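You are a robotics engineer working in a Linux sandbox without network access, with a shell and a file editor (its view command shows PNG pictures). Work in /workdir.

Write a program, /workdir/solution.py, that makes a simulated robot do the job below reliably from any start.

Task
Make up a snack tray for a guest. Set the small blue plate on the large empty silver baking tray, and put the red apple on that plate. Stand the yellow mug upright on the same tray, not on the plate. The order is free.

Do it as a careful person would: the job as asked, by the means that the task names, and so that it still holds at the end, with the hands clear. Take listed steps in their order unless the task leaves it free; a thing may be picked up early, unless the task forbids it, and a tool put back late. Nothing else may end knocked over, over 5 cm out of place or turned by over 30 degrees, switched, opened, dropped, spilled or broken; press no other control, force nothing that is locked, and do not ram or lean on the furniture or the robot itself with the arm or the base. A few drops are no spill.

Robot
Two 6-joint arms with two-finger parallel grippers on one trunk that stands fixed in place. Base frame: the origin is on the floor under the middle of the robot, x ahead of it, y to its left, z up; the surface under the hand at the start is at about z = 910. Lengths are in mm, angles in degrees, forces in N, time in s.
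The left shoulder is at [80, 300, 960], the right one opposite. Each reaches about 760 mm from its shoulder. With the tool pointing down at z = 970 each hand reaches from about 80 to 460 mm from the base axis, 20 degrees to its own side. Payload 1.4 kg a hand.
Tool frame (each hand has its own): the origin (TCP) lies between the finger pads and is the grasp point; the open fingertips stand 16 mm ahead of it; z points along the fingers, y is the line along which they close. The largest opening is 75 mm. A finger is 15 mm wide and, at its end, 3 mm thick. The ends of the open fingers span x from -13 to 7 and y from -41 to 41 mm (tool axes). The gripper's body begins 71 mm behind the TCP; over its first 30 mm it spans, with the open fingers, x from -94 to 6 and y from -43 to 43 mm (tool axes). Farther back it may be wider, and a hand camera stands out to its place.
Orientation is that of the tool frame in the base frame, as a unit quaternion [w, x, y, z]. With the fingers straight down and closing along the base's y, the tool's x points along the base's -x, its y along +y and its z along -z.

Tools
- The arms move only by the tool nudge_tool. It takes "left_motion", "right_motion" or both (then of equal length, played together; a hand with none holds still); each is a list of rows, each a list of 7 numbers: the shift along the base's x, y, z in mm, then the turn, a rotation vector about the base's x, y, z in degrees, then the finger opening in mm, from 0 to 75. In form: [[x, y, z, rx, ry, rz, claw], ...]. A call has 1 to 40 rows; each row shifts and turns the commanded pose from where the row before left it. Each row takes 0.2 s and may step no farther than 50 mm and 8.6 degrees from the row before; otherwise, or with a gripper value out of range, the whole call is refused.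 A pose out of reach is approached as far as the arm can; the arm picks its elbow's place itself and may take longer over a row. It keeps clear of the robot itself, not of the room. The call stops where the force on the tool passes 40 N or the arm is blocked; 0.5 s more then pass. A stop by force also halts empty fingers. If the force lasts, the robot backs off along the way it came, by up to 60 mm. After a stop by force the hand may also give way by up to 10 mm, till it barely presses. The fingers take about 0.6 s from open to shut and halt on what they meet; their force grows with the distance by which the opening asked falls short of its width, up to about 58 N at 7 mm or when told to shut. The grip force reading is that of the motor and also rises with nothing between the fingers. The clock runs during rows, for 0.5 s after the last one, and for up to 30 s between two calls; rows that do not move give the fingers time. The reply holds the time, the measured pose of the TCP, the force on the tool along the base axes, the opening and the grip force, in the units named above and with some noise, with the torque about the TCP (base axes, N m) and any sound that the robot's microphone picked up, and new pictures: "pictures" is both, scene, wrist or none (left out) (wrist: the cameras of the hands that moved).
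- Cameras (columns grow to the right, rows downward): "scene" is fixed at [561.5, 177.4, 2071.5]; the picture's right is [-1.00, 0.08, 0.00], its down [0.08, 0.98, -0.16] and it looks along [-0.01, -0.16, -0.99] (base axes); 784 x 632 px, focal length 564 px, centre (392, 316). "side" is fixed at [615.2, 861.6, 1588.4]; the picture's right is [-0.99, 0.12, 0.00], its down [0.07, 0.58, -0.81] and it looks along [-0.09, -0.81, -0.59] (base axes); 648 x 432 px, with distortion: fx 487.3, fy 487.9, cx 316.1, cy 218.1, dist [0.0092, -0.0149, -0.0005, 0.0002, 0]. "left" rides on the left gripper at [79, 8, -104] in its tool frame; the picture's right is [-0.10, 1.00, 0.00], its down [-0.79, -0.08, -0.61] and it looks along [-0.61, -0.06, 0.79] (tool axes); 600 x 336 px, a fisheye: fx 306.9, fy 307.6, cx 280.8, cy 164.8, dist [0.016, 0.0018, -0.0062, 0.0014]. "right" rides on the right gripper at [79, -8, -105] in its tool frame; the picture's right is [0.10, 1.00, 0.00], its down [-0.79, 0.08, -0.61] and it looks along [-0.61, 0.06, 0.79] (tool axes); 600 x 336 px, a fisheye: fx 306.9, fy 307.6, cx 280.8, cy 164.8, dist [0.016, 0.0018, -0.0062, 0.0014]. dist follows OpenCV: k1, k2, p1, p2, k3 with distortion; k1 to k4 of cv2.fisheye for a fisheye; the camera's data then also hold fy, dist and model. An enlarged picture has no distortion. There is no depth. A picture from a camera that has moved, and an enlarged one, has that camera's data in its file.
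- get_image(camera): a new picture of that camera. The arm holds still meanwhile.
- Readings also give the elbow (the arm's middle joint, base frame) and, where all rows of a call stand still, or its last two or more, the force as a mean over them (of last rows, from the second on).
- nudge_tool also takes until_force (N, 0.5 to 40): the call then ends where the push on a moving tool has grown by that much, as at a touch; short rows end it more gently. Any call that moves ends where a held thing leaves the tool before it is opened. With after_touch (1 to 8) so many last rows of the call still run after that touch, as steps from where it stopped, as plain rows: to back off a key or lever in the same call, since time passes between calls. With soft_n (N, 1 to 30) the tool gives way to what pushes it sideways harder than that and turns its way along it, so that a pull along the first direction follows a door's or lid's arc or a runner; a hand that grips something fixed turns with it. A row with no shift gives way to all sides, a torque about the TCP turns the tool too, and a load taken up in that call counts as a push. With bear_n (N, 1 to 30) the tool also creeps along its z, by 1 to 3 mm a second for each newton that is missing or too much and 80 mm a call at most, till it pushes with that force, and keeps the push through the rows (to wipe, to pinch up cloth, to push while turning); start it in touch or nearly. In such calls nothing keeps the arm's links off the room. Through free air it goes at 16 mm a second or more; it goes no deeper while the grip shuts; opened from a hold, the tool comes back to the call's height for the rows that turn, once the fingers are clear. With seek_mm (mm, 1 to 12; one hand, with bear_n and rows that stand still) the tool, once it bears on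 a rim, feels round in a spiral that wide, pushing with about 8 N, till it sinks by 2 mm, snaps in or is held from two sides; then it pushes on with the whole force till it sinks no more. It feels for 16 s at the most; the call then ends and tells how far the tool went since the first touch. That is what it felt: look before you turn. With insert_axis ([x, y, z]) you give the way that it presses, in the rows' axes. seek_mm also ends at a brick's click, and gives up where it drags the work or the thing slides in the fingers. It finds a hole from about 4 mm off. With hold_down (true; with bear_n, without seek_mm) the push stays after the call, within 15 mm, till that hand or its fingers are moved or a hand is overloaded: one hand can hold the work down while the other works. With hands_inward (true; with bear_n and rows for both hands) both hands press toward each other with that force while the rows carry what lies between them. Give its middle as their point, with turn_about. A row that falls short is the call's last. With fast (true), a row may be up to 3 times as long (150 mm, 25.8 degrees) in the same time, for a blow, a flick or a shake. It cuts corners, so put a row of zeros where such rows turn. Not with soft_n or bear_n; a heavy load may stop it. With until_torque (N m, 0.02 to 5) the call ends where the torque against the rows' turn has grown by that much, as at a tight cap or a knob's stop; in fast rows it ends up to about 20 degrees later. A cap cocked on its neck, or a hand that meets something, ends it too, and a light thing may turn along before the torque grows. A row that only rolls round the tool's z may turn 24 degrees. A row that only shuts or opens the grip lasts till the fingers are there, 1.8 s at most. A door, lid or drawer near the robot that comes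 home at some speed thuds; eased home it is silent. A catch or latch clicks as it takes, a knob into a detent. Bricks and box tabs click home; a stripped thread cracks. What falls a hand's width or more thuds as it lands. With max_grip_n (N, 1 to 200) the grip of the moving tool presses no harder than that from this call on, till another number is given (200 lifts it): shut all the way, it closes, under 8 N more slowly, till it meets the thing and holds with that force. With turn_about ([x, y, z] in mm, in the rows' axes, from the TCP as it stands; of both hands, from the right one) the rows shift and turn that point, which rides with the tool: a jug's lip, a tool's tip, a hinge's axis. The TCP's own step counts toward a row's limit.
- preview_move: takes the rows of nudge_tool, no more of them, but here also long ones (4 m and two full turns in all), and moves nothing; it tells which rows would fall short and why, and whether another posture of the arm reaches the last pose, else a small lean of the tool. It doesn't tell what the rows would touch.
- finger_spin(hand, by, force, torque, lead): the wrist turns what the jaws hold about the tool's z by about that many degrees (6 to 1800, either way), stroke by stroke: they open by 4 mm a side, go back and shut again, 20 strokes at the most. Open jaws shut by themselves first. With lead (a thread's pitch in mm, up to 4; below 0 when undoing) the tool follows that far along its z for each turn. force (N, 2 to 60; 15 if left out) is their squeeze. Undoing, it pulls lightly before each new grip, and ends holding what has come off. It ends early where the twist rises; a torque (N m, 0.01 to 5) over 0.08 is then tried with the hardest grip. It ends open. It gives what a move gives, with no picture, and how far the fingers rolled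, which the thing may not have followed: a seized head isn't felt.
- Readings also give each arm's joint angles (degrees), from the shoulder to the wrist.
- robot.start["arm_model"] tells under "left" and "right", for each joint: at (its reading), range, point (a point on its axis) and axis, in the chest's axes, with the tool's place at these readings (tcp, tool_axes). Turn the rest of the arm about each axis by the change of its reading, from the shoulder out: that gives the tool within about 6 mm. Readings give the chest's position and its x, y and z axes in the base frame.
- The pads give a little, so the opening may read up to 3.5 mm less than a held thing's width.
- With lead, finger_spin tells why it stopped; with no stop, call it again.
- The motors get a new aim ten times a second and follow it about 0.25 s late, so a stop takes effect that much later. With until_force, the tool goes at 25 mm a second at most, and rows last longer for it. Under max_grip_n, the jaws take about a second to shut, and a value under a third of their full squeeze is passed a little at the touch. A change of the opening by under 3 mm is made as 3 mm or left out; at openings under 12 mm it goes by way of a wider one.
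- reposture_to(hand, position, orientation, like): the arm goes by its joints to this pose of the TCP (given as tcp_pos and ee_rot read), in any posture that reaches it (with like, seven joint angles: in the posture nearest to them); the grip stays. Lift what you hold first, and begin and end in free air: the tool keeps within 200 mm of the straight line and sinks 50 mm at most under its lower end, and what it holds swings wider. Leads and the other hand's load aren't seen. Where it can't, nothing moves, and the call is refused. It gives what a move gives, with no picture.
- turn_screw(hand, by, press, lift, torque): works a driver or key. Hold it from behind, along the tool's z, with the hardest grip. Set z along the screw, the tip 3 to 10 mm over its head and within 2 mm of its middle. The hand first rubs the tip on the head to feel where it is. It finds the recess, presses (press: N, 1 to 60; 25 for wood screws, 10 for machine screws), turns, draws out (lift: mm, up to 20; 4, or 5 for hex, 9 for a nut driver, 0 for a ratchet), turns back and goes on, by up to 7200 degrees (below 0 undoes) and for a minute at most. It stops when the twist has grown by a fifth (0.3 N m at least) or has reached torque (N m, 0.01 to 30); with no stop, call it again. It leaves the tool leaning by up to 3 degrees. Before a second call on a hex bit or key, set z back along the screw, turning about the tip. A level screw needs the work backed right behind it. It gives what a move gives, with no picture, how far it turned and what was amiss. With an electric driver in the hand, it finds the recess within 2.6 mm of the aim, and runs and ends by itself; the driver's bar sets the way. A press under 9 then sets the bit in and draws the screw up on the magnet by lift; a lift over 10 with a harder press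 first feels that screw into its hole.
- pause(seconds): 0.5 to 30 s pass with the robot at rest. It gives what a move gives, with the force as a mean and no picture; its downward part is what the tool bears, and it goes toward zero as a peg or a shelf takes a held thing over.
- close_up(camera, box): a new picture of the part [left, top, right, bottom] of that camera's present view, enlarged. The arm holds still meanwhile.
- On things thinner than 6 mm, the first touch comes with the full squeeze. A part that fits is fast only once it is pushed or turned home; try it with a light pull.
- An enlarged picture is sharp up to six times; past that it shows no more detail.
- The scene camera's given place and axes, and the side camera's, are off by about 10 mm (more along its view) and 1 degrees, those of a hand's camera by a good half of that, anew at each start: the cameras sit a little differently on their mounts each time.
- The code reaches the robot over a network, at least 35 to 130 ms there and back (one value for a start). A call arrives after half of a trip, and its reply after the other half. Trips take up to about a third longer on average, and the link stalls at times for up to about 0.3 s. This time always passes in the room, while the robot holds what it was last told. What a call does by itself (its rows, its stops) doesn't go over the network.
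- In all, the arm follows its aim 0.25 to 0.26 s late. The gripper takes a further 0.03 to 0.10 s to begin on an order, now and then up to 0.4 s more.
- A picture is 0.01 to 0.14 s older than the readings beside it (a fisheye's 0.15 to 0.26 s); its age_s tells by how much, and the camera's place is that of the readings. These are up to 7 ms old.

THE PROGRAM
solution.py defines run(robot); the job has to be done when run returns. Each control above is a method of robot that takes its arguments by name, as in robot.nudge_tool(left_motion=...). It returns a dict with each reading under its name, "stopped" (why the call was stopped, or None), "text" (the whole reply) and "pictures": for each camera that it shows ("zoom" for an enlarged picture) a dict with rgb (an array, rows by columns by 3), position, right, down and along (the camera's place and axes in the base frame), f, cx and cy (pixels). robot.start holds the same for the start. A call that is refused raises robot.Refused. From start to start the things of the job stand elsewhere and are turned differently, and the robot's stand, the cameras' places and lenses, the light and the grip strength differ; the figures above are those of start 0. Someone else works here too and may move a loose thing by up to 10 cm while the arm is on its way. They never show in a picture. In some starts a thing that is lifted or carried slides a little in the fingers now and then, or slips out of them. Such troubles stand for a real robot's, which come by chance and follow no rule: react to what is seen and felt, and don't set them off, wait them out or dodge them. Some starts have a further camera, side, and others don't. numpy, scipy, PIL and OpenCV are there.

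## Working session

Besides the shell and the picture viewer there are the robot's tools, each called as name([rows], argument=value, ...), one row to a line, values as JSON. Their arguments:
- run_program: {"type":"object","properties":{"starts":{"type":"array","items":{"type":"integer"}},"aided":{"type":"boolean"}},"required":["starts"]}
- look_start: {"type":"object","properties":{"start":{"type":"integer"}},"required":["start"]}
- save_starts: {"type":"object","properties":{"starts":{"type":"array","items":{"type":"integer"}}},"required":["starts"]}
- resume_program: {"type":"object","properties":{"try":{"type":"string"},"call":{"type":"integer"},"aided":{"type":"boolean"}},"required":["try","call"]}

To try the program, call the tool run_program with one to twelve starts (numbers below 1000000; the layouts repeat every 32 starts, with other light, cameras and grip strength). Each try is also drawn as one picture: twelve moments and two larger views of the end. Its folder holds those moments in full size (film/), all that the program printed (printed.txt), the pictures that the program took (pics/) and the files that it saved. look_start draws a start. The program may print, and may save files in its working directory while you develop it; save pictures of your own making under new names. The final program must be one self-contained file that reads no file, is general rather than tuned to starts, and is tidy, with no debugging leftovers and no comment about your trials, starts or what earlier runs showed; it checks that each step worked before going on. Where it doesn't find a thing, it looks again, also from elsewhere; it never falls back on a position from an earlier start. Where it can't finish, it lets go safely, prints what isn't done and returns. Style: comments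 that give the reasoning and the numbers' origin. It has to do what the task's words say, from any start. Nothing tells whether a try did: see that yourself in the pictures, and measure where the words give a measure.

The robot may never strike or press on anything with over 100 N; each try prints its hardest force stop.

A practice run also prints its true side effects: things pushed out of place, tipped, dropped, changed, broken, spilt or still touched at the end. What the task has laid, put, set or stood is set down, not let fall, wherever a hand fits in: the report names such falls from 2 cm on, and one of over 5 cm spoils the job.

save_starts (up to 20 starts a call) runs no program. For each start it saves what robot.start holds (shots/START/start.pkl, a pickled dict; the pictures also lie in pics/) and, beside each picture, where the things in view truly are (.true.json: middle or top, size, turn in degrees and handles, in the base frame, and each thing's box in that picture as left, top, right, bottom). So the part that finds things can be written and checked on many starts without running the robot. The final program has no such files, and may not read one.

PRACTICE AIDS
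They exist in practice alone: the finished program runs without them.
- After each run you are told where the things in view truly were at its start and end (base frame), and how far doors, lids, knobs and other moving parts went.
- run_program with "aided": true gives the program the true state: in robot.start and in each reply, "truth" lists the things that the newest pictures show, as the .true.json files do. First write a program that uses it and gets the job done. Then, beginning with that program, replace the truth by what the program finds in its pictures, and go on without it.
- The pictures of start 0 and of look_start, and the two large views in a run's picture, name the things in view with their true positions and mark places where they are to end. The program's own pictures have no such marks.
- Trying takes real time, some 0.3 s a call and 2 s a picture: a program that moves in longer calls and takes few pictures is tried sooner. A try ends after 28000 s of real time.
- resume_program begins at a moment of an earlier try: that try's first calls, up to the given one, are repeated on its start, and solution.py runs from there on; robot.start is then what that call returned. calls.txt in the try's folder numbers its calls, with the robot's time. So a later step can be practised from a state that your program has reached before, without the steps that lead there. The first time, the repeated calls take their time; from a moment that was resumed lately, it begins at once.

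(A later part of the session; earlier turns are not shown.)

```bash
cd /workdir && cat dev/p3*.py dev/p4*.py
```

```text
def eased(count):
    """Fractions of a move, one a row, that start and end gently."""
    t = np.arange(1, count + 1) / count
    return t if count < 4 else 0.4 * t + 0.6 * (1 - np.cos(np.pi * t)) / 2


def length_in_rows(a, b, step):
    """Rows that a move between two poses takes at `step` mm a row; the eased middle is 1.35 times the mean."""
    degrees = min(8.0, step / 4 + 2)
    return 1.35 * max(np.linalg.norm(b[0] - a[0]) / step, np.linalg.norm(turn_between(a[1], b[1])) / degrees)


def line(a, b, step):
    """Poses along the straight way from pose a to pose b."""
    count = int(np.ceil(length_in_rows(a, b, step) - 1e-3))
    return [between(a, b, t) for t in eased(count)] if count > 0 else []


class Arm:
    """One arm: its readings, its moves and its camera.

    The joints are soft, so each lags its command by a friction angle against its last motion and by the sag under
    a load. Moves name the poses that the readings should show; both lags are added to the commands.
    """

    # Half the play between a joint's rest coming from one side and from the other, in degrees, taken on the low side.
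    FRICTION = np.array([0.15, 0.5, 0.3, 0.25, 0.3, 0.25])

    def __init__(self, robot, side):
        self.robot, self.side = robot, side
        self.linkage = Linkage(robot.start["arm_model"][side], np.array(robot.start["chest position"]))
        self._read(robot.start)
        self.aim = self.pose            # the commanded pose
        self.play = np.zeros(6)         # which way each joint last moved, from -1 to 1
        self.sag = np.zeros(6)          # by how much each joint gives under the load
        self.opening = OPEN
        self.sign = 1 if side == "left" else -1
        self.mount = None               # the camera's place and axes in the tool frame
        self.offset = np.zeros(3)       # where this hand sees a thing, less where the scene camera sees it

    @property
    def pose(self):
        return self.p, self.R

    def _read(self, reply):
        self.reply = reply
        w, x, y, z = reply[self.side + "_ee_rot"]
        self.p = np.array(reply[self.side + "_tcp_pos"], float)
        self.R = Rotation.from_quat([x, y, z, w]).as_matrix()
        self.q = self.linkage.solve(self.p, self.R)[0]
        self.width = reply[self.side + "_gripper_width"]

    def _play(self, aims, wait=0, **options):
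        """Sends commanded poses as rows (50 mm and 8.6 degrees at most, 40 a call), then `wait` still rows."""
        rows, last = [], self.aim
        for aim in aims:
            step = np.concatenate([aim[0] - last[0], turn_between(last[1], aim[1])])
            parts = int(max(np.linalg.norm(step[:3]) / 49.0, np.linalg.norm(step[3:]) / 8.5)) + 1
            rows += [[*(step / parts).tolist(), float(self.opening)]] * parts
            last = aim
        rows += [[0.0] * 6 + [float(self.opening)]] * wait
        for first in range(0, len(rows), 40):
            try:
                self._read(self.robot.nudge_tool(**{self.side + "_motion": rows[first:first + 40]}, **options))
            except self.robot.Refused as refusal:
                raise Trouble(f"a move of the {self.side} arm was refused: {refusal}")
            if self.reply["stopped"]:       # after a stop the robot commands the measured pose
                self.aim, self.play, self.sag = self.pose, np.zeros(6), np.zeros(6)
                raise Trouble(f"the {self.side} arm stopped: {self.reply['stopped']}")
            # The command stays where the arm got to. Still rows don't change it, whatever the reply says of them.
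            if aims and "out of reach" in self.reply["text"]:
                last = self._aim_for(self.q)
                break
        self.aim = last

    def _aim_for(self, q):
        """The command under which the joints come to rest at the angles q."""
        aimed = q + self.sag + self.FRICTION * self.play
        return self.linkage.pose(np.clip(aimed, self.linkage.low, self.linkage.high))

    def follow(self, poses, learn=True):
        """Moves through poses; with learn, what is left of the lag afterwards counts as sag from then on."""
        aims, last = [], self.q
        for pose in poses:
            q = self.linkage.solve(*self.linkage.nearest(*pose))[0]
            self.play = np.clip(self.play + (q - last) / 0.1, -1, 1)
            # Near full stretch a short way turns the elbow far, and a brisk turn sets the soft arm swinging by
            # 30 mm. It may turn by a degree a row at a bend of 14 degrees, by 9 at three times that.
            bend = max(min(q[2], last[2]) - self.linkage.straight, 14)
            parts = int(abs(q[2] - last[2]) / (bend / 14) ** 2) + 1
            aims += [self._aim_for(last + (q - last) * (k + 1) / parts) for k in range(parts)]
            last = q
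        self._play(aims)
        if learn:
            lag = self.linkage.solve(*self.aim)[0] - self.q
            self.sag = np.clip(lag - self.FRICTION * self.play, -7, 7)

    def settle(self, p, R, within=1.5, step=20.0, tries=3):
        """Goes straight to a pose and corrects until the readings agree with it."""
        p, R = self.linkage.nearest(p, R)
        for _ in range(tries):
            if np.linalg.norm(self.p - p) < within and np.linalg.norm(turn_between(self.R, R)) < within:
                break
            self.follow(line(self.pose, (p, R), step))

    def relax(self):
        """Commands the present pose, so that the arm neither bears a load nor presses on anything."""
        self.play, self.sag = np.zeros(6), np.zeros(6)
        self._play(line(self.aim, self.pose, 8.0))

    def grip(self, opening, **options):
        """Opens or shuts the fingers and gives them the time for it."""
        self.opening = opening
        self._play([], wait=2, **options)

    def by_joints(self, a, b, step):
        """Poses from a to b with all joints turning evenly, so that every one is within reach."""
        qa, qb = self.linkage.solve(*a)[0], self.linkage.solve(*b)[0]
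        coarse = [self.linkage.pose(qa + t * (qb - qa)) for t in np.linspace(0, 1, 5)]
        count = int(sum(length_in_rows(u, v, step) for u, v in zip(coarse, coarse[1:]))) + 1
        return [self.linkage.pose(qa + t * (qb - qa)) for t in eased(count)]

    def picture(self):
        """A picture of the hand's camera, after a still row: it is up to 0.26 s older than the readings."""
        self._play([], wait=1, pictures="wrist")
        return View(self.reply["pictures"][self.side])

    def calibrate(self, views):
        """Finds where the hand's camera sits; views: pictures of the open hand, the last one from here."""
        view = views[-1]
        shift, contrast = mount_error(view, np.mean([v.light for v in views], axis=0), self.p, self.R, self.width)
        self.mount = (self.R.T @ (view.position - self.p) + shift, self.R.T @ view.axes)
        return contrast

    def look(self):
        """A picture of the hand's camera, placed by the calibrated mount, with the hand masked out."""
        view = self.picture()
        view.position, view.axes = self.p + self.R @ self.mount[0], self.R @ self.mount[1]
        hide_hand(view, self.p, self.R, self.width)
        return view


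def revolved(profile):
    """Surface points of a round thing from its (radius, height) profile."""
    ring = heading(np.arange(0, 360, 5.0))
    return np.concatenate([r * ring + h * UP for r, h in profile])


def tray_rim():
    """Points round the tray's outer edge, just under its top."""
    half = np.array([TRAY_SIZE[0], TRAY_SIZE[1], 0]) / 2 - [TRAY_CORNER, TRAY_CORNER, 0]
    ring = heading(np.arange(2.5, 360, 5.0))
    return np.sign(ring) * half + TRAY_CORNER * ring + (TRAY_SIZE[2] - 2) * UP


class Shape:
    """What a thing looks like: its surface about the middle of its foot, and a map of its colour.

    contrast: by how much that map falls at the least across the thing's outline.
    """

    def __init__(self, name, surface, colour, contrast, mouth=None):
        self.name, self.surface, self.colour, self.contrast = name, surface, colour, contrast
        self.mouth = mouth      # the ring round an opening that has another colour
        self.middle = UP * (surface[:, 2].max() + surface[:, 2].min()) / 2
        self.radius = np.linalg.norm(surface[:, :2], axis=1).max()

    def edges(self, view, foot, R, count=90):
        """Points on the thing's outline (own frame) and picture directions that lead out of its colour."""
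        loops = [(self.surface, 1.0)] + ([] if self.mouth is None else [(self.mouth, -1.0)])
        points, normals = [], []
        for cloud, sign in loops:
            pixels = view.project(foot + cloud @ R.T)
            order = cv2.convexHull(pixels.astype(np.float32), returnPoints=False)[:, 0]
            order = np.append(order, order[0])
            run = np.append(0, np.cumsum(np.linalg.norm(np.diff(pixels[order], axis=0), axis=1)))
            at = np.linspace(0, run[-1], count, endpoint=False)
            spread = np.column_stack([np.interp(at, run, cloud[order, k]) for k in range(3)])
            pixels = view.project(foot + spread @ R.T)
            along = np.roll(pixels, -1, axis=0) - np.roll(pixels, 1, axis=0)
            normal = unit(along[:, ::-1] * [1, -1] + 1e-9)
            points.append(spread)
            normals.append(normal * sign * np.sign((normal * (pixels - pixels.mean(0))).sum()))
        points, normals = np.concatenate(points), np.concatenate(normals)
        if self.mouth is not None and unit(view.position - foot) @ R[:, 2] > 0.75 and view.model != "fisheye":
            # Seen steeply from afar, a glossy side only mirrors what it stands on; the rim keeps its colour.
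            keep = points[:, 2] > self.mouth[0, 2] - 5
            return points[keep], normals[keep]
        return points, normals


class Sighting:
    """Where a thing was seen: the middle of its foot and its orientation.

    visible: the share of its outline that the picture shows; matched: the share of that which lies on an edge.
    The apple is taken as a ball that stands upright however it lies; only `stem` tells where its top is.
    """

    def __init__(self, shape, foot, R, matched=0.0, visible=0.0, stem=UP):
        self.shape, self.foot, self.R, self.matched, self.visible, self.stem = shape, foot, R, matched, visible, stem

    def shifted(self, offset):
        return Sighting(self.shape, self.foot + offset, self.R, self.matched, self.visible, self.stem)

    def turned(self, up):
        """The same thing, turned about its middle so that its upright comes to point along `up`."""
        R = tipping(up) @ self.R
        return Sighting(self.shape, self.foot + (self.R - R) @ self.shape.middle, R)

    @property
    def tilt(self):
        return np.degrees(np.arccos(np.clip(self.R[2, 2], -1, 1)))

    @property
    def lean(self):
        """The turn that takes the upright to the thing's own axis."""
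        return turn(np.degrees(np.cross(UP, self.R[:, 2])))


def blue(view):
    """Blue against red; dark parts are left out, as the black of the robot and the stone board is bluish too."""
    return np.clip(-view.red - view.warm, 0.0, 0.7) * np.clip(view.light - 3.6, 0, 1)


def red(view):
    """The apple runs from red to orange; the mug's yellow and the pinkish sachets are held down."""
    beyond_orange = np.maximum(view.warm - 2.2 * view.red, 0)
    return np.clip(view.red + 0.4 * np.minimum(view.warm, 0.9) - 0.6 * beyond_orange, 0.25, 1.1)


def yellow(view):
    """Wood has about equal red and warm ratios; lettuce has a negative red one."""
    return np.clip(view.warm - view.red + 3 * np.minimum(view.red + 0.02, 0), -0.05, 0.6)


def metal(view):
    """The tray's rim mirrors the white ceiling and window, so it is less red than the wood."""
    return -np.clip(view.red, -0.1, 0.35)


def fit_outline(view, start, freedom, reaches, pivot=None):
    """Moves a shape until its outline lies on colour edges of the picture.

    freedom: how far (mm, degrees) x, y, z and the turns about them are likely to be from `start`.
    reaches: how far (mm) to look for the edge in each round.
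    pivot: the point about which it turns, if not its middle.
    """
    shape = start.shape
    colour = shape.colour(view)
    freedom = np.maximum(np.array(freedom, float), 1e-3)
    scale = view.pixels_per_mm(start.foot + shape.middle)
    blur = max(1.0, 0.7 * scale)
    pivot = start.foot + start.R @ shape.middle if pivot is None else pivot
    x = np.zeros(6)

    def placed(x):
        change = turn(x[3:] * freedom[3:])
        return pivot + x[:3] * freedom[:3] + change @ (start.foot - pivot), change @ start.R

    for reach in reaches:
        foot, R = placed(x)
        points, normals = shape.edges(view, foot, R)
        pixels = view.project(foot + points @ R.T)
        span = max(reach * scale, 2.0)
        offsets = np.arange(-np.ceil(span + 2 * blur), np.ceil(span + 2 * blur) + 0.1, 0.5)
        across = pixels[:, None] + offsets[:, None] * normals[:, None]
        fall = -ndimage.gaussian_filter1d(sample(colour, across), 2 * blur, axis=1, order=1) * 5 * blur
        fall *= ndimage.minimum_filter1d(view.shows(across), int(4 * blur) | 1, axis=1)
        best = np.argmax(fall * np.exp(-0.5 * (offsets / span) ** 2) * (np.abs(offsets) <= span), axis=1)
        strength = fall[np.arange(len(best)), best] / shape.contrast
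        shown = view.shows(pixels + 2 * blur * normals) & view.shows(pixels - 2 * blur * normals)
        use = shown & (strength > 0.5)
        if use.sum() < 12:
            return Sighting(shape, foot, R)
        found = (pixels + offsets[best, None] * normals)[use]
        weight = np.sqrt(np.minimum(strength[use], 1.5) / 1.5)
        slack = max(0.3 * span, 1.0 * scale, 0.8)

        def misses(x):
            foot, R = placed(x)
            return ((view.project(foot + points[use] @ R.T) - found) * normals[use]).sum(1)

        def residuals(x):
            # Far misses count less (Cauchy), and neighbouring points share their errors, hence the half.
            m = misses(x) / slack
            return np.concatenate([0.5 * weight * np.sign(m) * np.sqrt(np.log1p(m * m)) * 2, x])

        x = optimize.least_squares(residuals, x, method="lm", max_nfev=80).x
    close = np.abs(misses(x)) < max(1.8 * scale, 1.2)
    return Sighting(shape, *placed(x), close.sum() / max(shown.sum(), 1), shown.mean())


def likely_places(view, shape, places, R, count):
    """Those of the given foot places at which the shape's outline best parts its colour from the rest."""
    colour = shape.colour(view)
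    scale = view.pixels_per_mm(places.mean(0) + shape.middle)
    size = int(4 * scale) | 1
    inner = cv2.dilate(cv2.blur(colour, (3, 3)), np.ones((size, size), np.uint8))
    outer = cv2.blur(colour, (size, size))
    # To save time, only the places are scored at which a dozen points of the surface meet the most colour.
    probes = 0.9 * (shape.surface[::len(shape.surface) // 12 + 1] - shape.middle) + shape.middle
    tint = sample(inner * (view.hidden == 0), view.project(places[:, None] + probes @ R.T)).mean(1)
    places = places[np.argsort(-tint)[:6000]]
    score = np.zeros(len(places))
    cell = np.floor(places[:, :2] / 80) @ [1, 1000]       # the outline changes with the place
    for key in np.unique(cell):
        here = cell == key
        points, normals = shape.edges(view, places[here].mean(0), R, 36)
        pixels = view.project(places[here, None] + points @ R.T)
        inside, outside = pixels - 2.5 * scale * normals, pixels + 7 * scale * normals
        shown = view.shows(inside) & view.shows(outside)
        step = np.minimum(sample(inner, inside) - sample(outer, outside), 2.5 * shape.contrast)
        score[here] = (step * shown).sum(1) / np.maximum(shown.sum(1), 0.5 * len(points))
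    best = []
    while len(best) < count and score.max() > 0.35 * shape.contrast:
        best.append(places[score.argmax()])
        score[np.linalg.norm(places - best[-1], axis=1) < 20] = 0
    return best


def grid(low, high, z, step=4.0):
    """Places at height z between two corners."""
    x, y = np.mgrid[low[0]:high[0]:step, low[1]:high[1]:step]
    return np.column_stack([x.ravel(), y.ravel(), np.full(x.size, z)])


def find(view, shape, places, freedom, R=np.eye(3), least=0.5):
    """The best sighting of a shape among the given foot places, or None."""
    fits = [fit_outline(view, Sighting(shape, place, R), freedom, (9, 6, 4, 3, 3))
            for place in likely_places(view, shape, places, R, 3)]
    fits = [fit for fit in fits if fit.matched >= least and fit.visible >= 0.3]
    return max(fits, key=lambda fit: fit.matched * np.sqrt(fit.visible), default=None)


def edge_measure(view, scale):
    """A function that tells how clearly edges of any colour run through pixels, square to the given normals.

    It gives about 1 on an outline and 0 elsewhere. Glare and shade change gradually, so their slope is taken off;
    grain slopes along an edge as much as across it.
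    """
    blur = max(1.0, 0.6 * scale)
    logs = np.dstack([view.light, 1.5 * view.red, view.warm])
    crisp = cv2.GaussianBlur(logs, (0, 0), blur) - cv2.GaussianBlur(logs, (0, 0), 3 * blur)
    slopes = 40 * blur * np.stack(np.gradient(crisp, axis=(1, 0)), -1)

    def measure(pixels, normals):
        u, v = np.moveaxis(np.clip(pixels.round().astype(int), 0, [view.width - 1, view.height - 1]), -1, 0)
        across, along = (np.linalg.norm((slopes[v, u] * way[:, None]).sum(-1), axis=-1)
                         for way in (normals, normals[:, ::-1] * [1, -1]))
        return (np.log1p(across) - np.log1p(along)) * view.shows(pixels)

    return measure


def find_apple(view, expected, places):
    """The apple among the given foot places, in the picture of a hand's camera, or None.

    From so low its skin mirrors the window and the plate, and much of its edge isn't red. So its colour only gives
    the direction; the size of its whole outline gives the distance.
    """
    middle = expected.foot + APPLE.middle
    scale, distance = view.pixels_per_mm(middle), np.linalg.norm(middle - view.position)
    measure, colour = edge_measure(view, scale), red(view)
    best = (0.65, None)         # true outlines score 0.8 and more, false ones under 0.6
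    for place in likely_places(view, APPLE, places, np.eye(3), 2):
        middle = view.position + distance * unit(place + APPLE.middle - view.position)
        # 9 mm to the sides and a third of the distance, then finely round the best of those.
        for aside, farther, count in ((9.0, 0.3, 13), (1.5, 0.04, 7)):
            apple = expected.shifted(middle - APPLE.middle - expected.foot).turned(expected.stem)
            points, normals = APPLE.edges(view, apple.foot, apple.R, 60)
            sight = middle - view.position
            right = unit(np.cross(sight, view.axes[:, 1]))
            k = np.linspace(-1, 1, count)
            a, b, c = (x[:, None] for x in combinations(aside * k, aside * k, farther * np.linspace(-1, 1, count + 4)))
            shifts = (sight + a * right + b * np.cross(unit(sight), right)) * np.exp(c) - sight
            pixels = view.project(apple.foot + points @ apple.R.T + shifts[:, None])
            shown = view.shows(pixels)
            redder = sample(colour, pixels - 4 * scale * normals) - sample(colour, pixels + 4 * scale * normals)
            score = (measure(pixels, normals) + 0.2 * np.clip(redder / 0.25, -1, 1) * shown * (aside > 2)).sum(1)
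            score /= np.maximum(shown.sum(1), 30)
            middle = middle + shifts[score.argmax()]
        if score.max() > best[0]:
            best = (score.max(), Sighting(APPLE, middle - APPLE.middle, np.eye(3), score.max(), stem=expected.stem))
    return best[1]


def find_stem(view, apple):
    """Which way the apple's stem points, from an enlarged picture: its outline, a hollow's rim and the stem show it."""
    middle = apple.foot + APPLE.middle
    scale, toward = view.pixels_per_mm(middle), unit(view.position - middle)
    measure = edge_measure(view, scale)
    wide, narrow = (np.ones((int(mm * scale) | 1,) * 2, np.uint8) for mm in (4, 2))
    thin_and_dark = np.minimum(cv2.dilate(cv2.morphologyEx(view.light, cv2.MORPH_BLACKHAT, wide), narrow), 0.8)
    shifts = scale * np.column_stack(combinations(*[np.arange(-6, 6.1, 0.75)] * 2))[:, None]
    # Beside its foot and its top it has three flat sides to rest on.
    stems = [UP, -UP] + [turn(tilt * way) @ UP for tilt in (51, 87, 125) for way in heading(np.arange(0, 360, 10.0))]
    scores = []
    for stem in stems:
        lying, facing = apple.turned(stem), stem @ toward
        points, normals = APPLE.edges(view, lying.foot, lying.R, 60)
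        outline = view.project(lying.foot + points @ lying.R.T)
        score = measure(outline + shifts, normals).sum(1)
        rim = view.project(lying.foot + revolved([APPLE_PROFILE[-1 if facing > 0 else 0]])[::2] @ lying.R.T)
        normals = unit(np.gradient(rim, axis=0)[:, ::-1] * [1, -1] + 1e-9)
        inside = np.linalg.norm(rim[:, None] - outline, axis=-1).min(1) > 2.5 * scale
        score += W[0] * measure(rim[inside] + shifts, normals[inside]).sum(1)
        # The stem ends 64 mm over the foot; from the side only its last 4 mm stand out.
        heights = np.array([[62.0], [58.0], [54.0]] if facing > 0.3 else [[62.0]])
        if facing > -0.25:
            score += W[1] * (sample(thin_and_dark, view.project(lying.foot + heights * stem) + shifts) - 0.4).mean(1)
        scores.append(score.max())
    return stems, np.array(scores)


def turned_to_handle(view, mug):
    """The mug's sighting with its x along the handle."""
    ways = heading(np.arange(0, 360, 5.0))
    loop = HANDLE[:, :1] * ways[:, None] + HANDLE[:, 1:] * UP
    pixels = view.project(mug.foot + loop @ mug.R.T)
    body = np.zeros_like(view.hidden)
    outline = view.project(mug.foot + (MUG.surface * [1.1, 1.1, 1]) @ mug.R.T)
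    cv2.fillConvexPoly(body, cv2.convexHull(outline.round().astype(np.int32)), 1)
    shown = view.shows(pixels) & (sample(body, pixels) == 0)
    size = int(4 * view.pixels_per_mm(mug.foot)) | 1
    colour = sample(cv2.dilate(yellow(view), np.ones((size, size), np.uint8)), pixels)
    wood = np.median(colour[shown]) if shown.any() else 0.0
    # What is hidden may be the handle: it counts a little, so that it wins where no handle shows.
    score = np.where(shown, np.minimum((colour - wood) / 0.3, 1.0), 0.25).mean(1)
    score = ndimage.gaussian_filter1d(score, 1.0, mode="wrap")
    return Sighting(MUG, mug.foot, mug.R @ turn([0, 0, 5.0 * score.argmax()]), mug.matched, mug.visible)


def find_clutter(view, known):
    """Upright cylinders (x, y, radius, top) over the green and yellow things that are not part of the job."""
    step = 4.0
    tint, shown, xy = top_view(view, view.warm - view.red, TOP + 25, step)
    light = top_view(view, view.light, TOP + 25, step)[0]
    coloured = (tint > np.median(tint[shown]) + 0.22) & (light > 3.9) & shown
    for shape, radius in ((MUG, 100), (APPLE, 40)):       # the mug's rim is far above the level that is looked at
        if shape in known:
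            coloured &= apart(xy, known[shape].foot[:2]) > radius
    coloured = ndimage.binary_dilation(ndimage.binary_opening(coloured), iterations=1)
    # All are taken to be as high as the tallest, the lettuce.
    rows = np.dstack([xy, np.full(coloured.shape, 6.0), np.full(coloured.shape, TOP + 46)])
    return rows[::2, ::2][coloured[::2, ::2]]


def top_view(view, image, z, step):
    """An image of this view as seen from straight above at height z, over the work area; rows run along x."""
    x, y = np.mgrid[AREA[0][0]:AREA[1][0]:step, AREA[0][1]:AREA[1][1]:step]
    pixels = view.project(np.stack([x, y, np.full(x.shape, float(z))], -1))
    return sample(image, pixels), view.shows(pixels), np.stack([x, y], -1)


def is_dark(view, light):
    """The stone board and the robot have less than 40 % of the brightness of the wood that fills most of a picture."""
    return light < np.percentile(view.light, 70) - 0.9


def find_tray(view, height_freedom=0):
    """The tray: a bright rectangle of its size whose rim is less red and more streaked than the wood round it."""
    step, z = 3.0, TOP + TRAY_SIZE[2]
    light, shown, xy = top_view(view, view.light, z, step)
    grey = top_view(view, metal(view), z, step)[0]
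    streaks = np.minimum(ndimage.gaussian_gradient_magnitude(light, 0.7), 0.15)
    rimlike = ((grey + 1.5 * streaks) * shown + -0.2 * ~shown).astype(np.float32)
    dark = (is_dark(view, light) | ~shown).astype(np.float32)
    k = np.arange(-85, 86) * step
    offsets = np.stack(np.meshgrid(k, k, indexing="ij"), -1)
    best = (-1.0, None)
    for yaw in np.arange(-90.0, 90.0, 3.0):
        depth = tray_depth(offsets @ turn([0, 0, yaw])[:2, :2])
        rim, beyond, floor = (depth > 0) & (depth < 12), (depth < -5) & (depth > -15), depth > 20
        score = (cv2.filter2D(rimlike, -1, rim / rim.sum() - beyond / beyond.sum())
                 - 0.3 * cv2.filter2D(dark, -1, floor / floor.sum()))
        if score.max() > best[0]:
            place = xy.reshape(-1, 2)[score.argmax()]
            best = (score.max(), Sighting(TRAY, np.append(place, TOP), turn([0, 0, yaw])))
    # The whole rim stands out from the wood by about 0.15; more than half of that is asked for.
    return fit_outline(view, best[1], [10, 10, height_freedom, 0, 0, 3], (8, 5, 4)) if best[0] > 0.09 else None


def tray_depth(local):
    """How far points (tray's own x, y) lie inside its outer edge; negative outside."""
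    d = np.abs(local[..., :2]) - (np.array(TRAY_SIZE[:2]) / 2 - TRAY_CORNER)
    return TRAY_CORNER - np.linalg.norm(np.maximum(d, 0), axis=-1) - np.minimum(d.max(-1), 0)


# Profiles are (radius, height) in mm. Of the plate only the rim shows as an edge.
PLATE = Shape("plate", revolved([(75, 17.5)]), blue, 0.12)
APPLE_PROFILE = [(10.5, 0), (21.5, 4.7), (30.7, 20.4), (33, 35.4), (27.8, 52.3), (18, 59.6)]
APPLE = Shape("apple", revolved(APPLE_PROFILE), red, 0.12)
MUG = Shape("mug", revolved([(36, 0)] + [(40, h) for h in np.linspace(6, 91, 8)]), yellow, 0.12,
            mouth=revolved([(36, 91)]))
TRAY = Shape("tray", tray_rim(), metal, 0.06)
# The middle line of the mug's handle: distance from the mug's axis, height.
HANDLE = np.array([(50, 78), (59, 77), (67, 71), (71, 60), (71, 48), (68, 36), (60, 26), (50, 22)], float)
```

```bash
cd /workdir && cat dev/p5*.py dev/p6*.py
```

```text
# A finger's outline as its hand's camera sees it, from the pad's back edge round the tip to the outer face:
# tool x, distance from the pad's face, tool z. Traced in pictures of the open hand.
FINGER_OUTLINE = np.array([(-22, 0, -4), (-8, 0, 11.2), (-4, 0, 14.7), (5, 0, 15), (6, 2, 16), (6, 3.5, 14),
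                           (6, 7.7, -10), (6, 15.6, -30)])
# The finger as solid slices: tool z, back edge (tool x), thickness. The front edge stays at x = 6.
FINGER_SLICES = np.array([(15, -6, 3.5), (2, -16, 5.5), (-10, -28, 8), (-34, -48, 17.5), (-50, -62, 25),
                          (-54, -94, 26), (-71, -94, 26)])


def finger_slices(width, side, heights):
    """Corners of one finger's cross-sections at these tool z."""
    z, back, thick = FINGER_SLICES[::-1].T
    return np.array([[(x, side * (width / 2 + y), h) for x in (6, np.interp(h, z, back))
                      for y in (0, np.interp(h, z, thick))] for h in heights])


def hide_hand(view, p, R, width):
    """Marks the hand's own fingers and rail in the picture of its camera."""
    rail = np.array([(x, y, z) for x in (-94, 8) for y in np.linspace(-60, 60, 7) for z in (-62, -95)])
    parts = [rail]
    for side in (-1, 1):
        slices = finger_slices(width, side, np.arange(16.0, -72, -8))
        parts += [np.concatenate(pair) for pair in zip(slices, slices[1:])]
    for part in parts:
        cv2.fillConvexPoly(view.hidden, cv2.convexHull(view.project(p + part @ R.T).round().astype(np.int32)), 1)
    view.hidden = cv2.dilate(view.hidden, np.ones((7, 7), np.uint8))


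def mount_error(view, light, p, R, width):
    """How far (tool axes) a hand's camera sits from its stated place, judged by its dark fingertips.

    light: mean brightness of pictures taken at this opening, in which only the fingers stay put.
    Returns the shift and the mean contrast along the worse of the two fingers.
    """
    run = np.append(0, np.cumsum(np.linalg.norm(np.diff(FINGER_OUTLINE, axis=0), axis=1)))
    at = np.sort(np.append(np.linspace(0, run[-1], 26), np.linspace(run[3], run[5], 6)))
    outline = np.column_stack([np.interp(at, run, FINGER_OUTLINE[:, k]) for k in range(3)]) + [0, width / 2, 0]
    points = p + np.array([outline * [1, -1, 1], outline]) @ R.T
    pixels = view.project(points)
    normals = unit(np.gradient(pixels, axis=1)[..., ::-1] * [1, -1])
    normals *= np.sign((normals * (pixels - pixels.mean(1, keepdims=True))).sum((1, 2)))[:, None, None]

    def contrast(shifts, gap):
        pixels = view.project(points - (shifts @ view.axes.T)[:, None, None])
        step = sample(light, pixels + gap * normals) - sample(light, pixels - gap * normals)
        return np.tanh(step / 0.8).mean(2)

    best = np.zeros(3)
    for reach, count, gap in ((18.0, 10, 3.5), (3.0, 5, 1.5), (0.8, 4, 1.0)):
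        k = np.linspace(-reach, reach, 2 * count + 1)
        shifts = best + np.stack(np.meshgrid(k, k, 1.8 * k), -1).reshape(-1, 3)
        best = shifts[contrast(shifts, gap).sum(1).argmax()]
    return R.T @ view.axes @ best, contrast(best[None], 2.0).min()


def hand_balls(width, sign):
    """A hand (sign: 1 left, -1 right) as balls in the tool frame: middles and radii; surface points have none."""
    fingers = [finger_slices(width, side, [15, 4, -8, -21, -34, -48, -56, -71]) for side in (-1, 1)]
    fingers += [(f[3:, :2] + f[3:, 2:]) / 2 for f in fingers]
    rail = np.column_stack(combinations([-94, -69, -44, -19, 6], [-43, 43], [-71, -86, -101]))
    ends = np.column_stack(combinations([-94, 6], [-15, 15], [-71, -101]))
    points = np.concatenate([f.reshape(-1, 3) for f in fingers] + [rail, ends])
    # The motor lies on the roll axis, 44 mm beside the TCP; the camera is a 20 mm cube on a stalk.
    balls = np.array([(-44, 0, -120, 36), (-44, 0, -145, 36), (-44, 0, -170, 36), (15, 0, -128, 10),
                      (48, 0, -118, 12), (82, 8 * sign, -108, 17)], float)
    return np.concatenate([points, balls[:, :3]]), np.append(np.zeros(len(points)), balls[:, 3])


# The opening on the way to a thing and from it: the plate's leaves its lower finger clear of the surface, the
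# mug's leaves 17 mm to either side of its wall.
OPENINGS = {PLATE: 20.0, MUG: 40.0, APPLE: OPEN}
# Openings that mean a hold: the 5 to 7 mm of the crockery and the apple's 64 to 67, less what the pads give.
HELD_WIDTHS = {PLATE: (1.5, 12.0), MUG: (1.5, 16.0), APPLE: (30.0, 72.0)}
# Distances before the grasp at which the hand looks; at the last one the fingertips are just short of the thing.
LOOKS = {PLATE: (85, 40, 22), MUG: (80, 42), APPLE: (85, 48, 22)}
# Room left under a carried thing: about as much as it can sink in the grip before it leaves the fingers.
# With the tray's 18 mm rim that keeps it under the 50 mm from which a fall does harm.
HEADROOM = {PLATE: 22.0, MUG: 28.0, APPLE: 18.0}
STRETCH = 130.0     # a load is looked at again after this far at most
# (radius, height) rings of each thing's lower side; the first is the ring it stands on.
UNDERSIDES = {PLATE: [(45, 0), (60, 8), (75, 16)], APPLE: [(12, 0), (26, 10), (33, 28)], MUG: [(37, 0), (40, 45)]}


class Table:
    """What stands on the worktop, as one camera sees it."""

    def __init__(self, tray, things, clutter=(), floor=TOP):
        self.tray, self.things, self.clutter, self.floor = tray, things, np.reshape(clutter, (-1, 4)), floor

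    def shifted(self, offset):
        """The same as a camera sees it that finds everything so much farther on."""
        return Table(self.tray.shifted(offset), {s: t.shifted(offset) for s, t in self.things.items()},
                     self.clutter + [offset[0], offset[1], 0, offset[2]], self.floor + offset[2])

    def without(self, shape):
        return Table(self.tray, {s: t for s, t in self.things.items() if s is not shape}, self.clutter, self.floor)

    def depth(self, points):
        """How far points lie inside the tray's outer edge."""
        return tray_depth((points - self.tray.foot) @ self.tray.R)

    def cylinders(self):
        """Upright cylinders (x, y, radius, top) that hold everything but the tray."""
        rows = [(*t.foot[:2], s.radius, t.foot[2] + s.surface[:, 2].max()) for s, t in self.things.items()]
        if MUG in self.things:
            mug = self.things[MUG]
            rows += [(*(mug.foot + r * mug.R[:, 0])[:2], 10.0, mug.foot[2] + HANDLE[0, 1] + 6) for r in (52, 67)]
        return np.concatenate([np.reshape(rows, (-1, 4)), self.clutter])

    def gap(self, points, slack=0.0):
        """Distance from each point to the nearest thing, the tray's rim or the worktop (taken `slack` lower)."""

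        def to_block(beside, above):
            return np.hypot(np.maximum(beside, 0), np.maximum(above, 0)) + np.minimum(np.maximum(beside, above), 0)

        flat = points.reshape(-1, 3)
        depth, height = self.depth(flat), flat[:, 2] - self.floor
        gap = np.minimum(to_block(np.maximum(-depth, depth - TRAY_WALL), height - TRAY_SIZE[2]), height + slack)
        if PLATE in self.things:        # a dish, so that fingers may reach into it
            plate = self.things[PLATE].foot
            out = apart(flat, plate)
            top = plate[2] + np.interp(out, [UNDERSIDES[PLATE][0][0], PLATE.radius], [PLATE_FLOOR, 19])
            gap = np.minimum(gap, to_block(out - PLATE.radius, flat[:, 2] - top))
        for x, y, radius, top in self.without(PLATE).cylinders():
            near = np.flatnonzero((flat[:, 2] < top + 100) & (np.abs(flat[:, 1] - y) < radius + 100))
            beside = np.hypot(flat[near, 0] - x, flat[near, 1] - y) - radius
            gap[near] = np.minimum(gap[near], to_block(beside, flat[near, 2] - top))
        return gap.reshape(points.shape[:-1])


class Load:
    """A thing in the hand: its foot and orientation in the tool frame."""

    def __init__(self, thing, p, R):
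        self.shape, self.foot, self.axes = thing.shape, R.T @ (thing.foot - p), R.T @ thing.R

    def at(self, p, R):
        """Where the thing is with the tool at this pose."""
        return Sighting(self.shape, p + R @ self.foot, R @ self.axes)

    def underside(self):
        """Points (tool frame) that would touch first when it is carried."""
        ring = heading(np.arange(0, 360, 20.0))
        points = np.concatenate([r * ring + h * UP for r, h in UNDERSIDES[self.shape]])
        if self.shape is MUG:
            points = np.concatenate([points, [(r + 5, 0, h - 5) for r, h in HANDLE[3:]]])
        return self.foot + points @ self.axes.T


def shortfall(value, wanted):
    """Cost of having less than a wanted margin: 0 with all of it, 1 with none, steeply more below none."""
    return (np.maximum(wanted - value, 0) / wanted) ** 2 + 2.0 * np.maximum(-value, 0)


def clearance(arm, p, R, width, table, slack=0.0):
    """For each tool pose, the least distance from the hand and arm to anything on the worktop."""
    middles, radii = hand_balls(width, arm.sign)
    hand = p[:, None] + middles @ R.transpose(0, 2, 1)
    elbow, pitch, _ = arm.linkage.joints(arm.linkage.solve(p, R)[0])
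    # The elbow's housing stands 65 mm out from its axis; the forearm tapers from it to 40.
    forearm = elbow[:, None] + np.linspace(0, 1, 7)[:, None] * (pitch - elbow)[:, None]
    return np.minimum((table.gap(hand, slack) - radii).min(1),
                      (table.gap(forearm) - [65, 50, 40, 40, 40, 40, 40]).min(1))


def cheapest(arm, shape, p, R, way, cost, table, wanted, keep):
    """Adds to each pose's cost its want of reach and of clearance, there and along `way`; sorts by the sum.

    The room of 14 degrees or 28 mm is for what a closer look may still change. Only the `keep` best poses by
    reach are tested for clearance. At the plate one fingertip has to come within 2 mm of the surface.
    """
    stations = [p + t * way for t in (0.0, 0.33, 0.66, 1.0)]
    room = arm.linkage.solve(p, R)[1]
    cost = cost + 2 * shortfall(room, 14) + 3 * shortfall(room, 6) + shortfall(arm.linkage.solve(stations[-1], R)[1], 6)
    order = np.argsort(cost)[:keep]
    slack = 12.0 if shape is PLATE else 0.0
    gap = np.min([clearance(arm, s[order], R[order], OPENINGS[shape], table, slack) for s in stations], axis=0)
    cost = cost[order] + 3 * shortfall(gap, wanted)
    return order[np.argsort(cost)], np.sort(cost)


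class Grasp:
    """A way to take a thing: the tool's pose and way back out, relative to the thing's foot and upright."""

    def __init__(self, offset, R, way, cost):
        self.offset, self.R, self.way, self.cost = offset, R, way, cost

    def pose(self, thing, back=0.0):
        """Tool pose `back` mm before the grasp. A thing that stands flat shows the hand which way is truly up."""
        return thing.foot + thing.lean @ (self.offset + back * self.way), thing.lean @ self.R


def way_out(shape, R):
    """Direction in which the hand leaves a thing: back along the fingers, from the mug's rim more upward."""
    return unit(UP - R[..., 2]) if shape is MUG else -R[..., 2]


def view_cost(thing, cameras, table, in_vain):
    """Cost of looking at a thing from these places; in_vain: the directions from which that has failed.

    Before the apple the camera hangs low. What stands between them hides a part of its outline, and the rest then
    seems to belong to a smaller, farther one.
    """
    middle = thing.foot + thing.shape.middle
    cost = np.zeros(len(cameras))
    for direction in in_vain:       # 0.3 is 17 degrees
        cost += np.exp(-(np.linalg.norm(unit(cameras - middle) - direction, axis=1) / 0.3) ** 2)
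    if thing.shape is APPLE:
        t = np.array([0.35, 0.5, 0.65, 0.8])
        sight = cameras[:, None] + t[:, None] * (middle - cameras)[:, None]
        cost += 1.5 * np.clip(1 - table.gap(sight, slack=50) / (t * APPLE.radius), 0, 1).max(1)
    return cost


def grasps(arm, thing, table, in_vain=()):
    """Ways to take a thing, the best first; of those that hold it alike only the best."""
    ahead = bearing(thing.foot - arm.linkage.foot)
    shape = thing.shape
    if shape is PLATE:
        # The rim is a cone that slopes by 30 degrees: one finger goes under it at that slope, 18 mm deep and
        # 5 mm below it. The pads' middle is 5 mm off the TCP, and a rim that is held off its middle rolls.
        yaw, tilt, roll = combinations(ahead + np.arange(-70, 71, 7.0), [60.0], [-90.0, 90.0])
        R = tool_axes(yaw, tilt, roll)
        across = R[..., 1] * np.sign(R[:, 2:, 1])
        offset = -75 * heading(yaw) + 17 * UP + 3 * R[..., 2] + (OPENINGS[PLATE] / 2 - 5) * across + 5 * R[..., 0]
        # The camera is best on the robot's inner side, where nothing tall stands.
        cost, kind = ((yaw - ahead) / 70) ** 2 + 0.3 * (R[:, 1, 0] * arm.sign > 0), roll
    elif shape is MUG:
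        # The mug is wider than the fingers open, so they pinch its wall where it runs along their tilt, with the
        # tips 24 mm below the rim. The inner finger's edges then meet the rim evenly on both sides.
        yaw, tilt, side = combinations(ahead + np.arange(-70, 71, 10.0), np.arange(10, 59, 4.0), [-1.0, 1.0])
        R = tool_axes(yaw, tilt, 0 * yaw)
        middle = 24 * (np.tan(np.radians(45 - tilt)) - np.tan(np.radians(tilt))) / 2
        offset = 38 * heading(yaw + 90 * side) + (92 - 24) * UP - 0.7 * middle[:, None] * heading(yaw) - 15 * R[..., 2]
        from_handle = np.abs(wrap(yaw + 90 * side - bearing(thing.R[:, 0])))
        cost = ((yaw - ahead) / 100) ** 2 + ((tilt - 20) / 30) ** 2 + shortfall(from_handle - 35, 40)
        kind = 2 * tilt + side
    else:
        # The apple is 64 to 67 mm wide and the fingers open 75: the pads go round its middle. At full stretch the
        # fingertips, 15 mm ahead of the TCP, do; a roll then swings the camera out from under the hand.
        yaw, tilt, roll, short = combinations(ahead + np.arange(-60, 61, 10.0), np.arange(22, 77, 3.0),
                                              np.arange(-50, 51, 5.0), [-3.0, 3.0, 7.0, 10.0])
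        R = tool_axes(yaw, tilt, roll)
        offset = 31 * UP + np.interp(short, [-3, 12], [6, -3])[:, None] * R[..., 0] - short[:, None] * R[..., 2]
        cost = ((yaw - ahead) / 120) ** 2 + ((tilt - 25) / 80) ** 2 + (roll / 90) ** 2 + ((short + 3) / 14) ** 2
        kind = tilt
    way = way_out(shape, R)
    # Up to 7 degrees, a lean is the error of the arm's readings, which the worktop shares.
    lean = thing.lean if thing.tilt > 7 else np.eye(3)
    p, back, others = thing.foot + offset @ lean.T, LOOKS[shape][0] * way, table.without(shape)
    cost = cost + view_cost(thing, p + back + lean @ R @ CAMERA, others, in_vain)
    order, cost = cheapest(arm, shape, p, lean @ R, back, cost, others, 14, keep=2000)
    firsts = np.sort(np.unique(kind[order], return_index=True)[1])
    return [Grasp(offset[order[k]], R[order[k]], way[order[k]], cost[k]) for k in firsts]


def tray_spots(table, least_depth):
    """Places on the tray's floor, 10 mm apart, at least so far inside its outer edge."""
    x, y = combinations(np.arange(-190, 191, 10.0), np.arange(-130, 131, 10.0))
    spots = table.tray.foot + np.column_stack([x, y, np.full(x.size, TRAY_FLOOR)]) @ table.tray.R.T
    return spots[table.depth(spots) >= least_depth]


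def mug_spot_cost(table, spots, plates, shoulder, apple_follows):
    """Cost of the mug at each spot (columns) with the plate at each of its places (rows).

    It should have 30 mm to the plate and to the tray's wall, twice what the aim may be off. Beyond 470 mm from
    the shoulder the hand can't stay steep enough for a firm pinch.
    """
    beside = apart(spots, plates[:, None]) - PLATE.radius - MUG.radius
    cost = (2 * shortfall(beside - 6, 30) + 2 * shortfall(table.depth(spots) - TRAY_WALL - MUG.radius - 4, 26)
            + (np.maximum(apart(spots, shoulder) - 470, 0) / 150) ** 2)
    if apple_follows:
        # The hand that brings the apple lies low over the 220 mm behind it, on the way and most of all at the plate.
        hindrance = 0
        for t in (0.0, 0.25, 0.5):
            apples = (plates + t * (table.things[APPLE].foot - plates))[:, None]
            toward = unit((shoulder - apples) * [1, 1, 0])
            along = np.clip(((spots - apples) * toward).sum(-1), 0, 220)
            aside = apart(spots, apples + along[..., None] * toward)
            hindrance = np.maximum(hindrance, (1 - t) * (np.maximum(110 - aside, 0) / 110) ** 2)
        cost = cost + hindrance * (1 + (apart(plates, shoulder) / 600) ** 6)[:, None]
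    return cost


def spots_for(shape, table, shoulder, apple_follows):
    """Places where a thing may be set down, and their costs; shoulder: that of the arm for the mug and apple."""
    if shape is APPLE:
        # The plate's floor is flat for 45 mm round its middle, so the apple may stand a little toward the arm.
        plate = table.things[PLATE].foot
        off = np.array([0.0, 8.0, 16.0])
        return plate + PLATE_FLOOR * UP + off[:, None] * unit((shoulder - plate) * [1, 1, 0]), (off / 22) ** 2
    mug_spots = tray_spots(table, TRAY_WALL + MUG.radius + 6)
    if shape is MUG:
        plate = table.things[PLATE].foot if PLATE in table.things else table.tray.foot
        spots, cost = mug_spots, mug_spot_cost(table, mug_spots, plate[None], shoulder, apple_follows)[0]
    else:
        # The plate has to leave a good spot for the mug, and to lie where the apple can easily be brought.
        spots = tray_spots(table, PLATE.radius + 14)
        cost = (1.5 * shortfall(table.depth(spots) - PLATE.radius - 10, 30)
                + (np.maximum(apart(spots, shoulder) - 560, 0) / 100) ** 2
                + mug_spot_cost(table, mug_spots, spots, shoulder, apple_follows).min(1))
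    for x, y, radius, _ in table.without(shape).without(PLATE).cylinders():
        cost = cost + 2 * shortfall(apart(spots, np.array([x, y, 0])) - radius - shape.radius - 5, 20)
    best = np.argsort(cost)[:40]
    return spots[best], cost[best]


def placing(arm, load, spots, spot_cost, table, last=None):
    """The best tool pose at which the load stands on one of the spots, and its cost; last: the pose chosen before."""
    shape = load.shape
    # The tool's orientation with the load upright and the fingers pointing along the base's x.
    upright = load.axes.T
    upright = turn([0, 0, -bearing(upright[:, 2])]) @ upright
    # Leaning the load (its far side down) lifts the hand off the tray's rim; it rocks flat as it is let go.
    # The mug may have a drink in it, so its lean costs most; the apple can't leave the dish.
    leans, banks, tolerated = {PLATE: ([0.0, 3, 6, 9, 12], [0.0], 14), MUG: ([-12.0, -6, 0, 6, 12], [0.0], 6),
                               APPLE: (np.arange(-18, 25, 6.0), np.arange(-24, 25, 12.0), 18)}[shape]
    spot, swing, lean, bank = combinations(np.arange(len(spots)), np.arange(-70, 71, 7.0), leans, banks)
    yaw = bearing((spots[spot] - arm.linkage.foot).T) + swing
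    R = turn(yaw[:, None] * UP) @ turn(np.column_stack([bank, lean, 0 * lean])) @ upright
    slant = np.hypot(lean, bank)
    p = spots[spot] + UNDERSIDES[shape][0][0] * np.sin(np.radians(slant))[:, None] * UP - R @ load.foot
    cost = spot_cost[spot] + (swing / 110) ** 2 + (slant / tolerated) ** 2
    if last is not None:        # small changes of the picture shouldn't send the hand to and fro
        cost = cost + np.minimum(apart(p, last[0]) / 100 + np.linalg.norm(R - last[1], axis=(1, 2)) / 2, 0.6)
    if shape is MUG:
        handle = spots[spot] + (HANDLE[:, 0].max() + 5) * R @ load.axes[:, 0]
        cost = cost + shortfall(table.depth(handle) + 15, 35)
        for x, y, radius, _ in table.cylinders():
            cost = cost + shortfall(apart(handle, np.array([x, y, 0])) - radius - 5, 20)
    order, cost = cheapest(arm, shape, p, R, 50 * way_out(shape, R), cost, table, 8 if shape is PLATE else 14, keep=600)
    return (p[order[0]], R[order[0]]), cost[0]


def at_level(arm, pose, z):
    """A pose brought to height z, or the nearest to that within reach."""
    return arm.linkage.nearest(np.append(pose[0][:2], z), pose[1])


def route(arm, goal, table):
    """The lowest way of an empty hand to a pose that clears the things on the worktop: up, across and down."""
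    best = (-np.inf, None)
    for level in max(arm.p[2], goal[0][2]) + np.arange(0, 120, 10.0):
        a, b = at_level(arm, arm.pose, level), at_level(arm, goal, level)
        path = line(arm.pose, a, 35) + arm.by_joints(a, b, 45) + line(b, goal, 30)
        p, R = stacked([arm.pose] + path)
        # The 28 mm cover the cameras' error and the arm's straying; near its ends a way can't be clearer than they are.
        spare = clearance(arm, p, R, max(arm.width, arm.opening), table) - 28
        excused = np.minimum(*(min(spare[k], 0) - 2 + 0.25 * np.linalg.norm(p - p[k], axis=1) for k in (0, -1)))
        worst = (spare - np.minimum(excused, 0)).min()
        if worst >= 0:
            return path
        if worst > best[0] + 1:
            best = (worst, path)
    return best[1]


def stretch(arm, load, goal, table):
    """The next part of a load's way to over `goal`, as low as it can be: poses, and whether it is the last part.

    It runs straight, so that the load stays upright, but bends aside where that saves lifting it over something.
    """
    parts = np.ceil(max(apart(arm.p, goal[0]), 1.0) / STRETCH)
    p, R = between(arm.pose, goal, 1 / parts)
    lowest = goal[0][2] + 16 + (BOARD if load.shape is PLATE else 0)        # the plate comes off the board
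    options = []
    for aside in (0.0,) if parts == 1 else (0.0, -20.0, 20.0, -40.0, 40.0, -60.0, 60.0):
        end = (arm.p + turn(aside * UP) @ (p - arm.p), R)
        for level in lowest + np.arange(0, 150, 4.0):
            a, b = at_level(arm, arm.pose, level), at_level(arm, end, level)
            across = [a] + line(a, b, 22)
            ps, Rs = stacked(across)
            # 10 mm to all sides, and the rest of the headroom below.
            sunk = ps[:, None] + load.underside() @ Rs.transpose(0, 2, 1) - (HEADROOM[load.shape] - 10) * UP
            if table.gap(sunk).min() >= 10 and clearance(arm, ps, Rs, arm.width, table).min() >= 14:
                break
        # A load that gives way in the grip would brush light things off, so it rather passes 30 mm beside them.
        beside = apart((ps + Rs @ load.foot)[1:, None], table.clutter[:, :3]) - load.shape.radius - table.clutter[:, 2]
        trouble = max(level - goal[0][2] - 45, 0) + 1.5 * np.clip(30 - beside.min(initial=30), 0, 40)
        options.append((trouble + 0.5 * apart(b[0], goal[0]), line(arm.pose, a, 16) + across))
        if trouble <= 5 and aside == 0:
            break
    return min(options, key=lambda option: option[0])[1], parts == 1
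```

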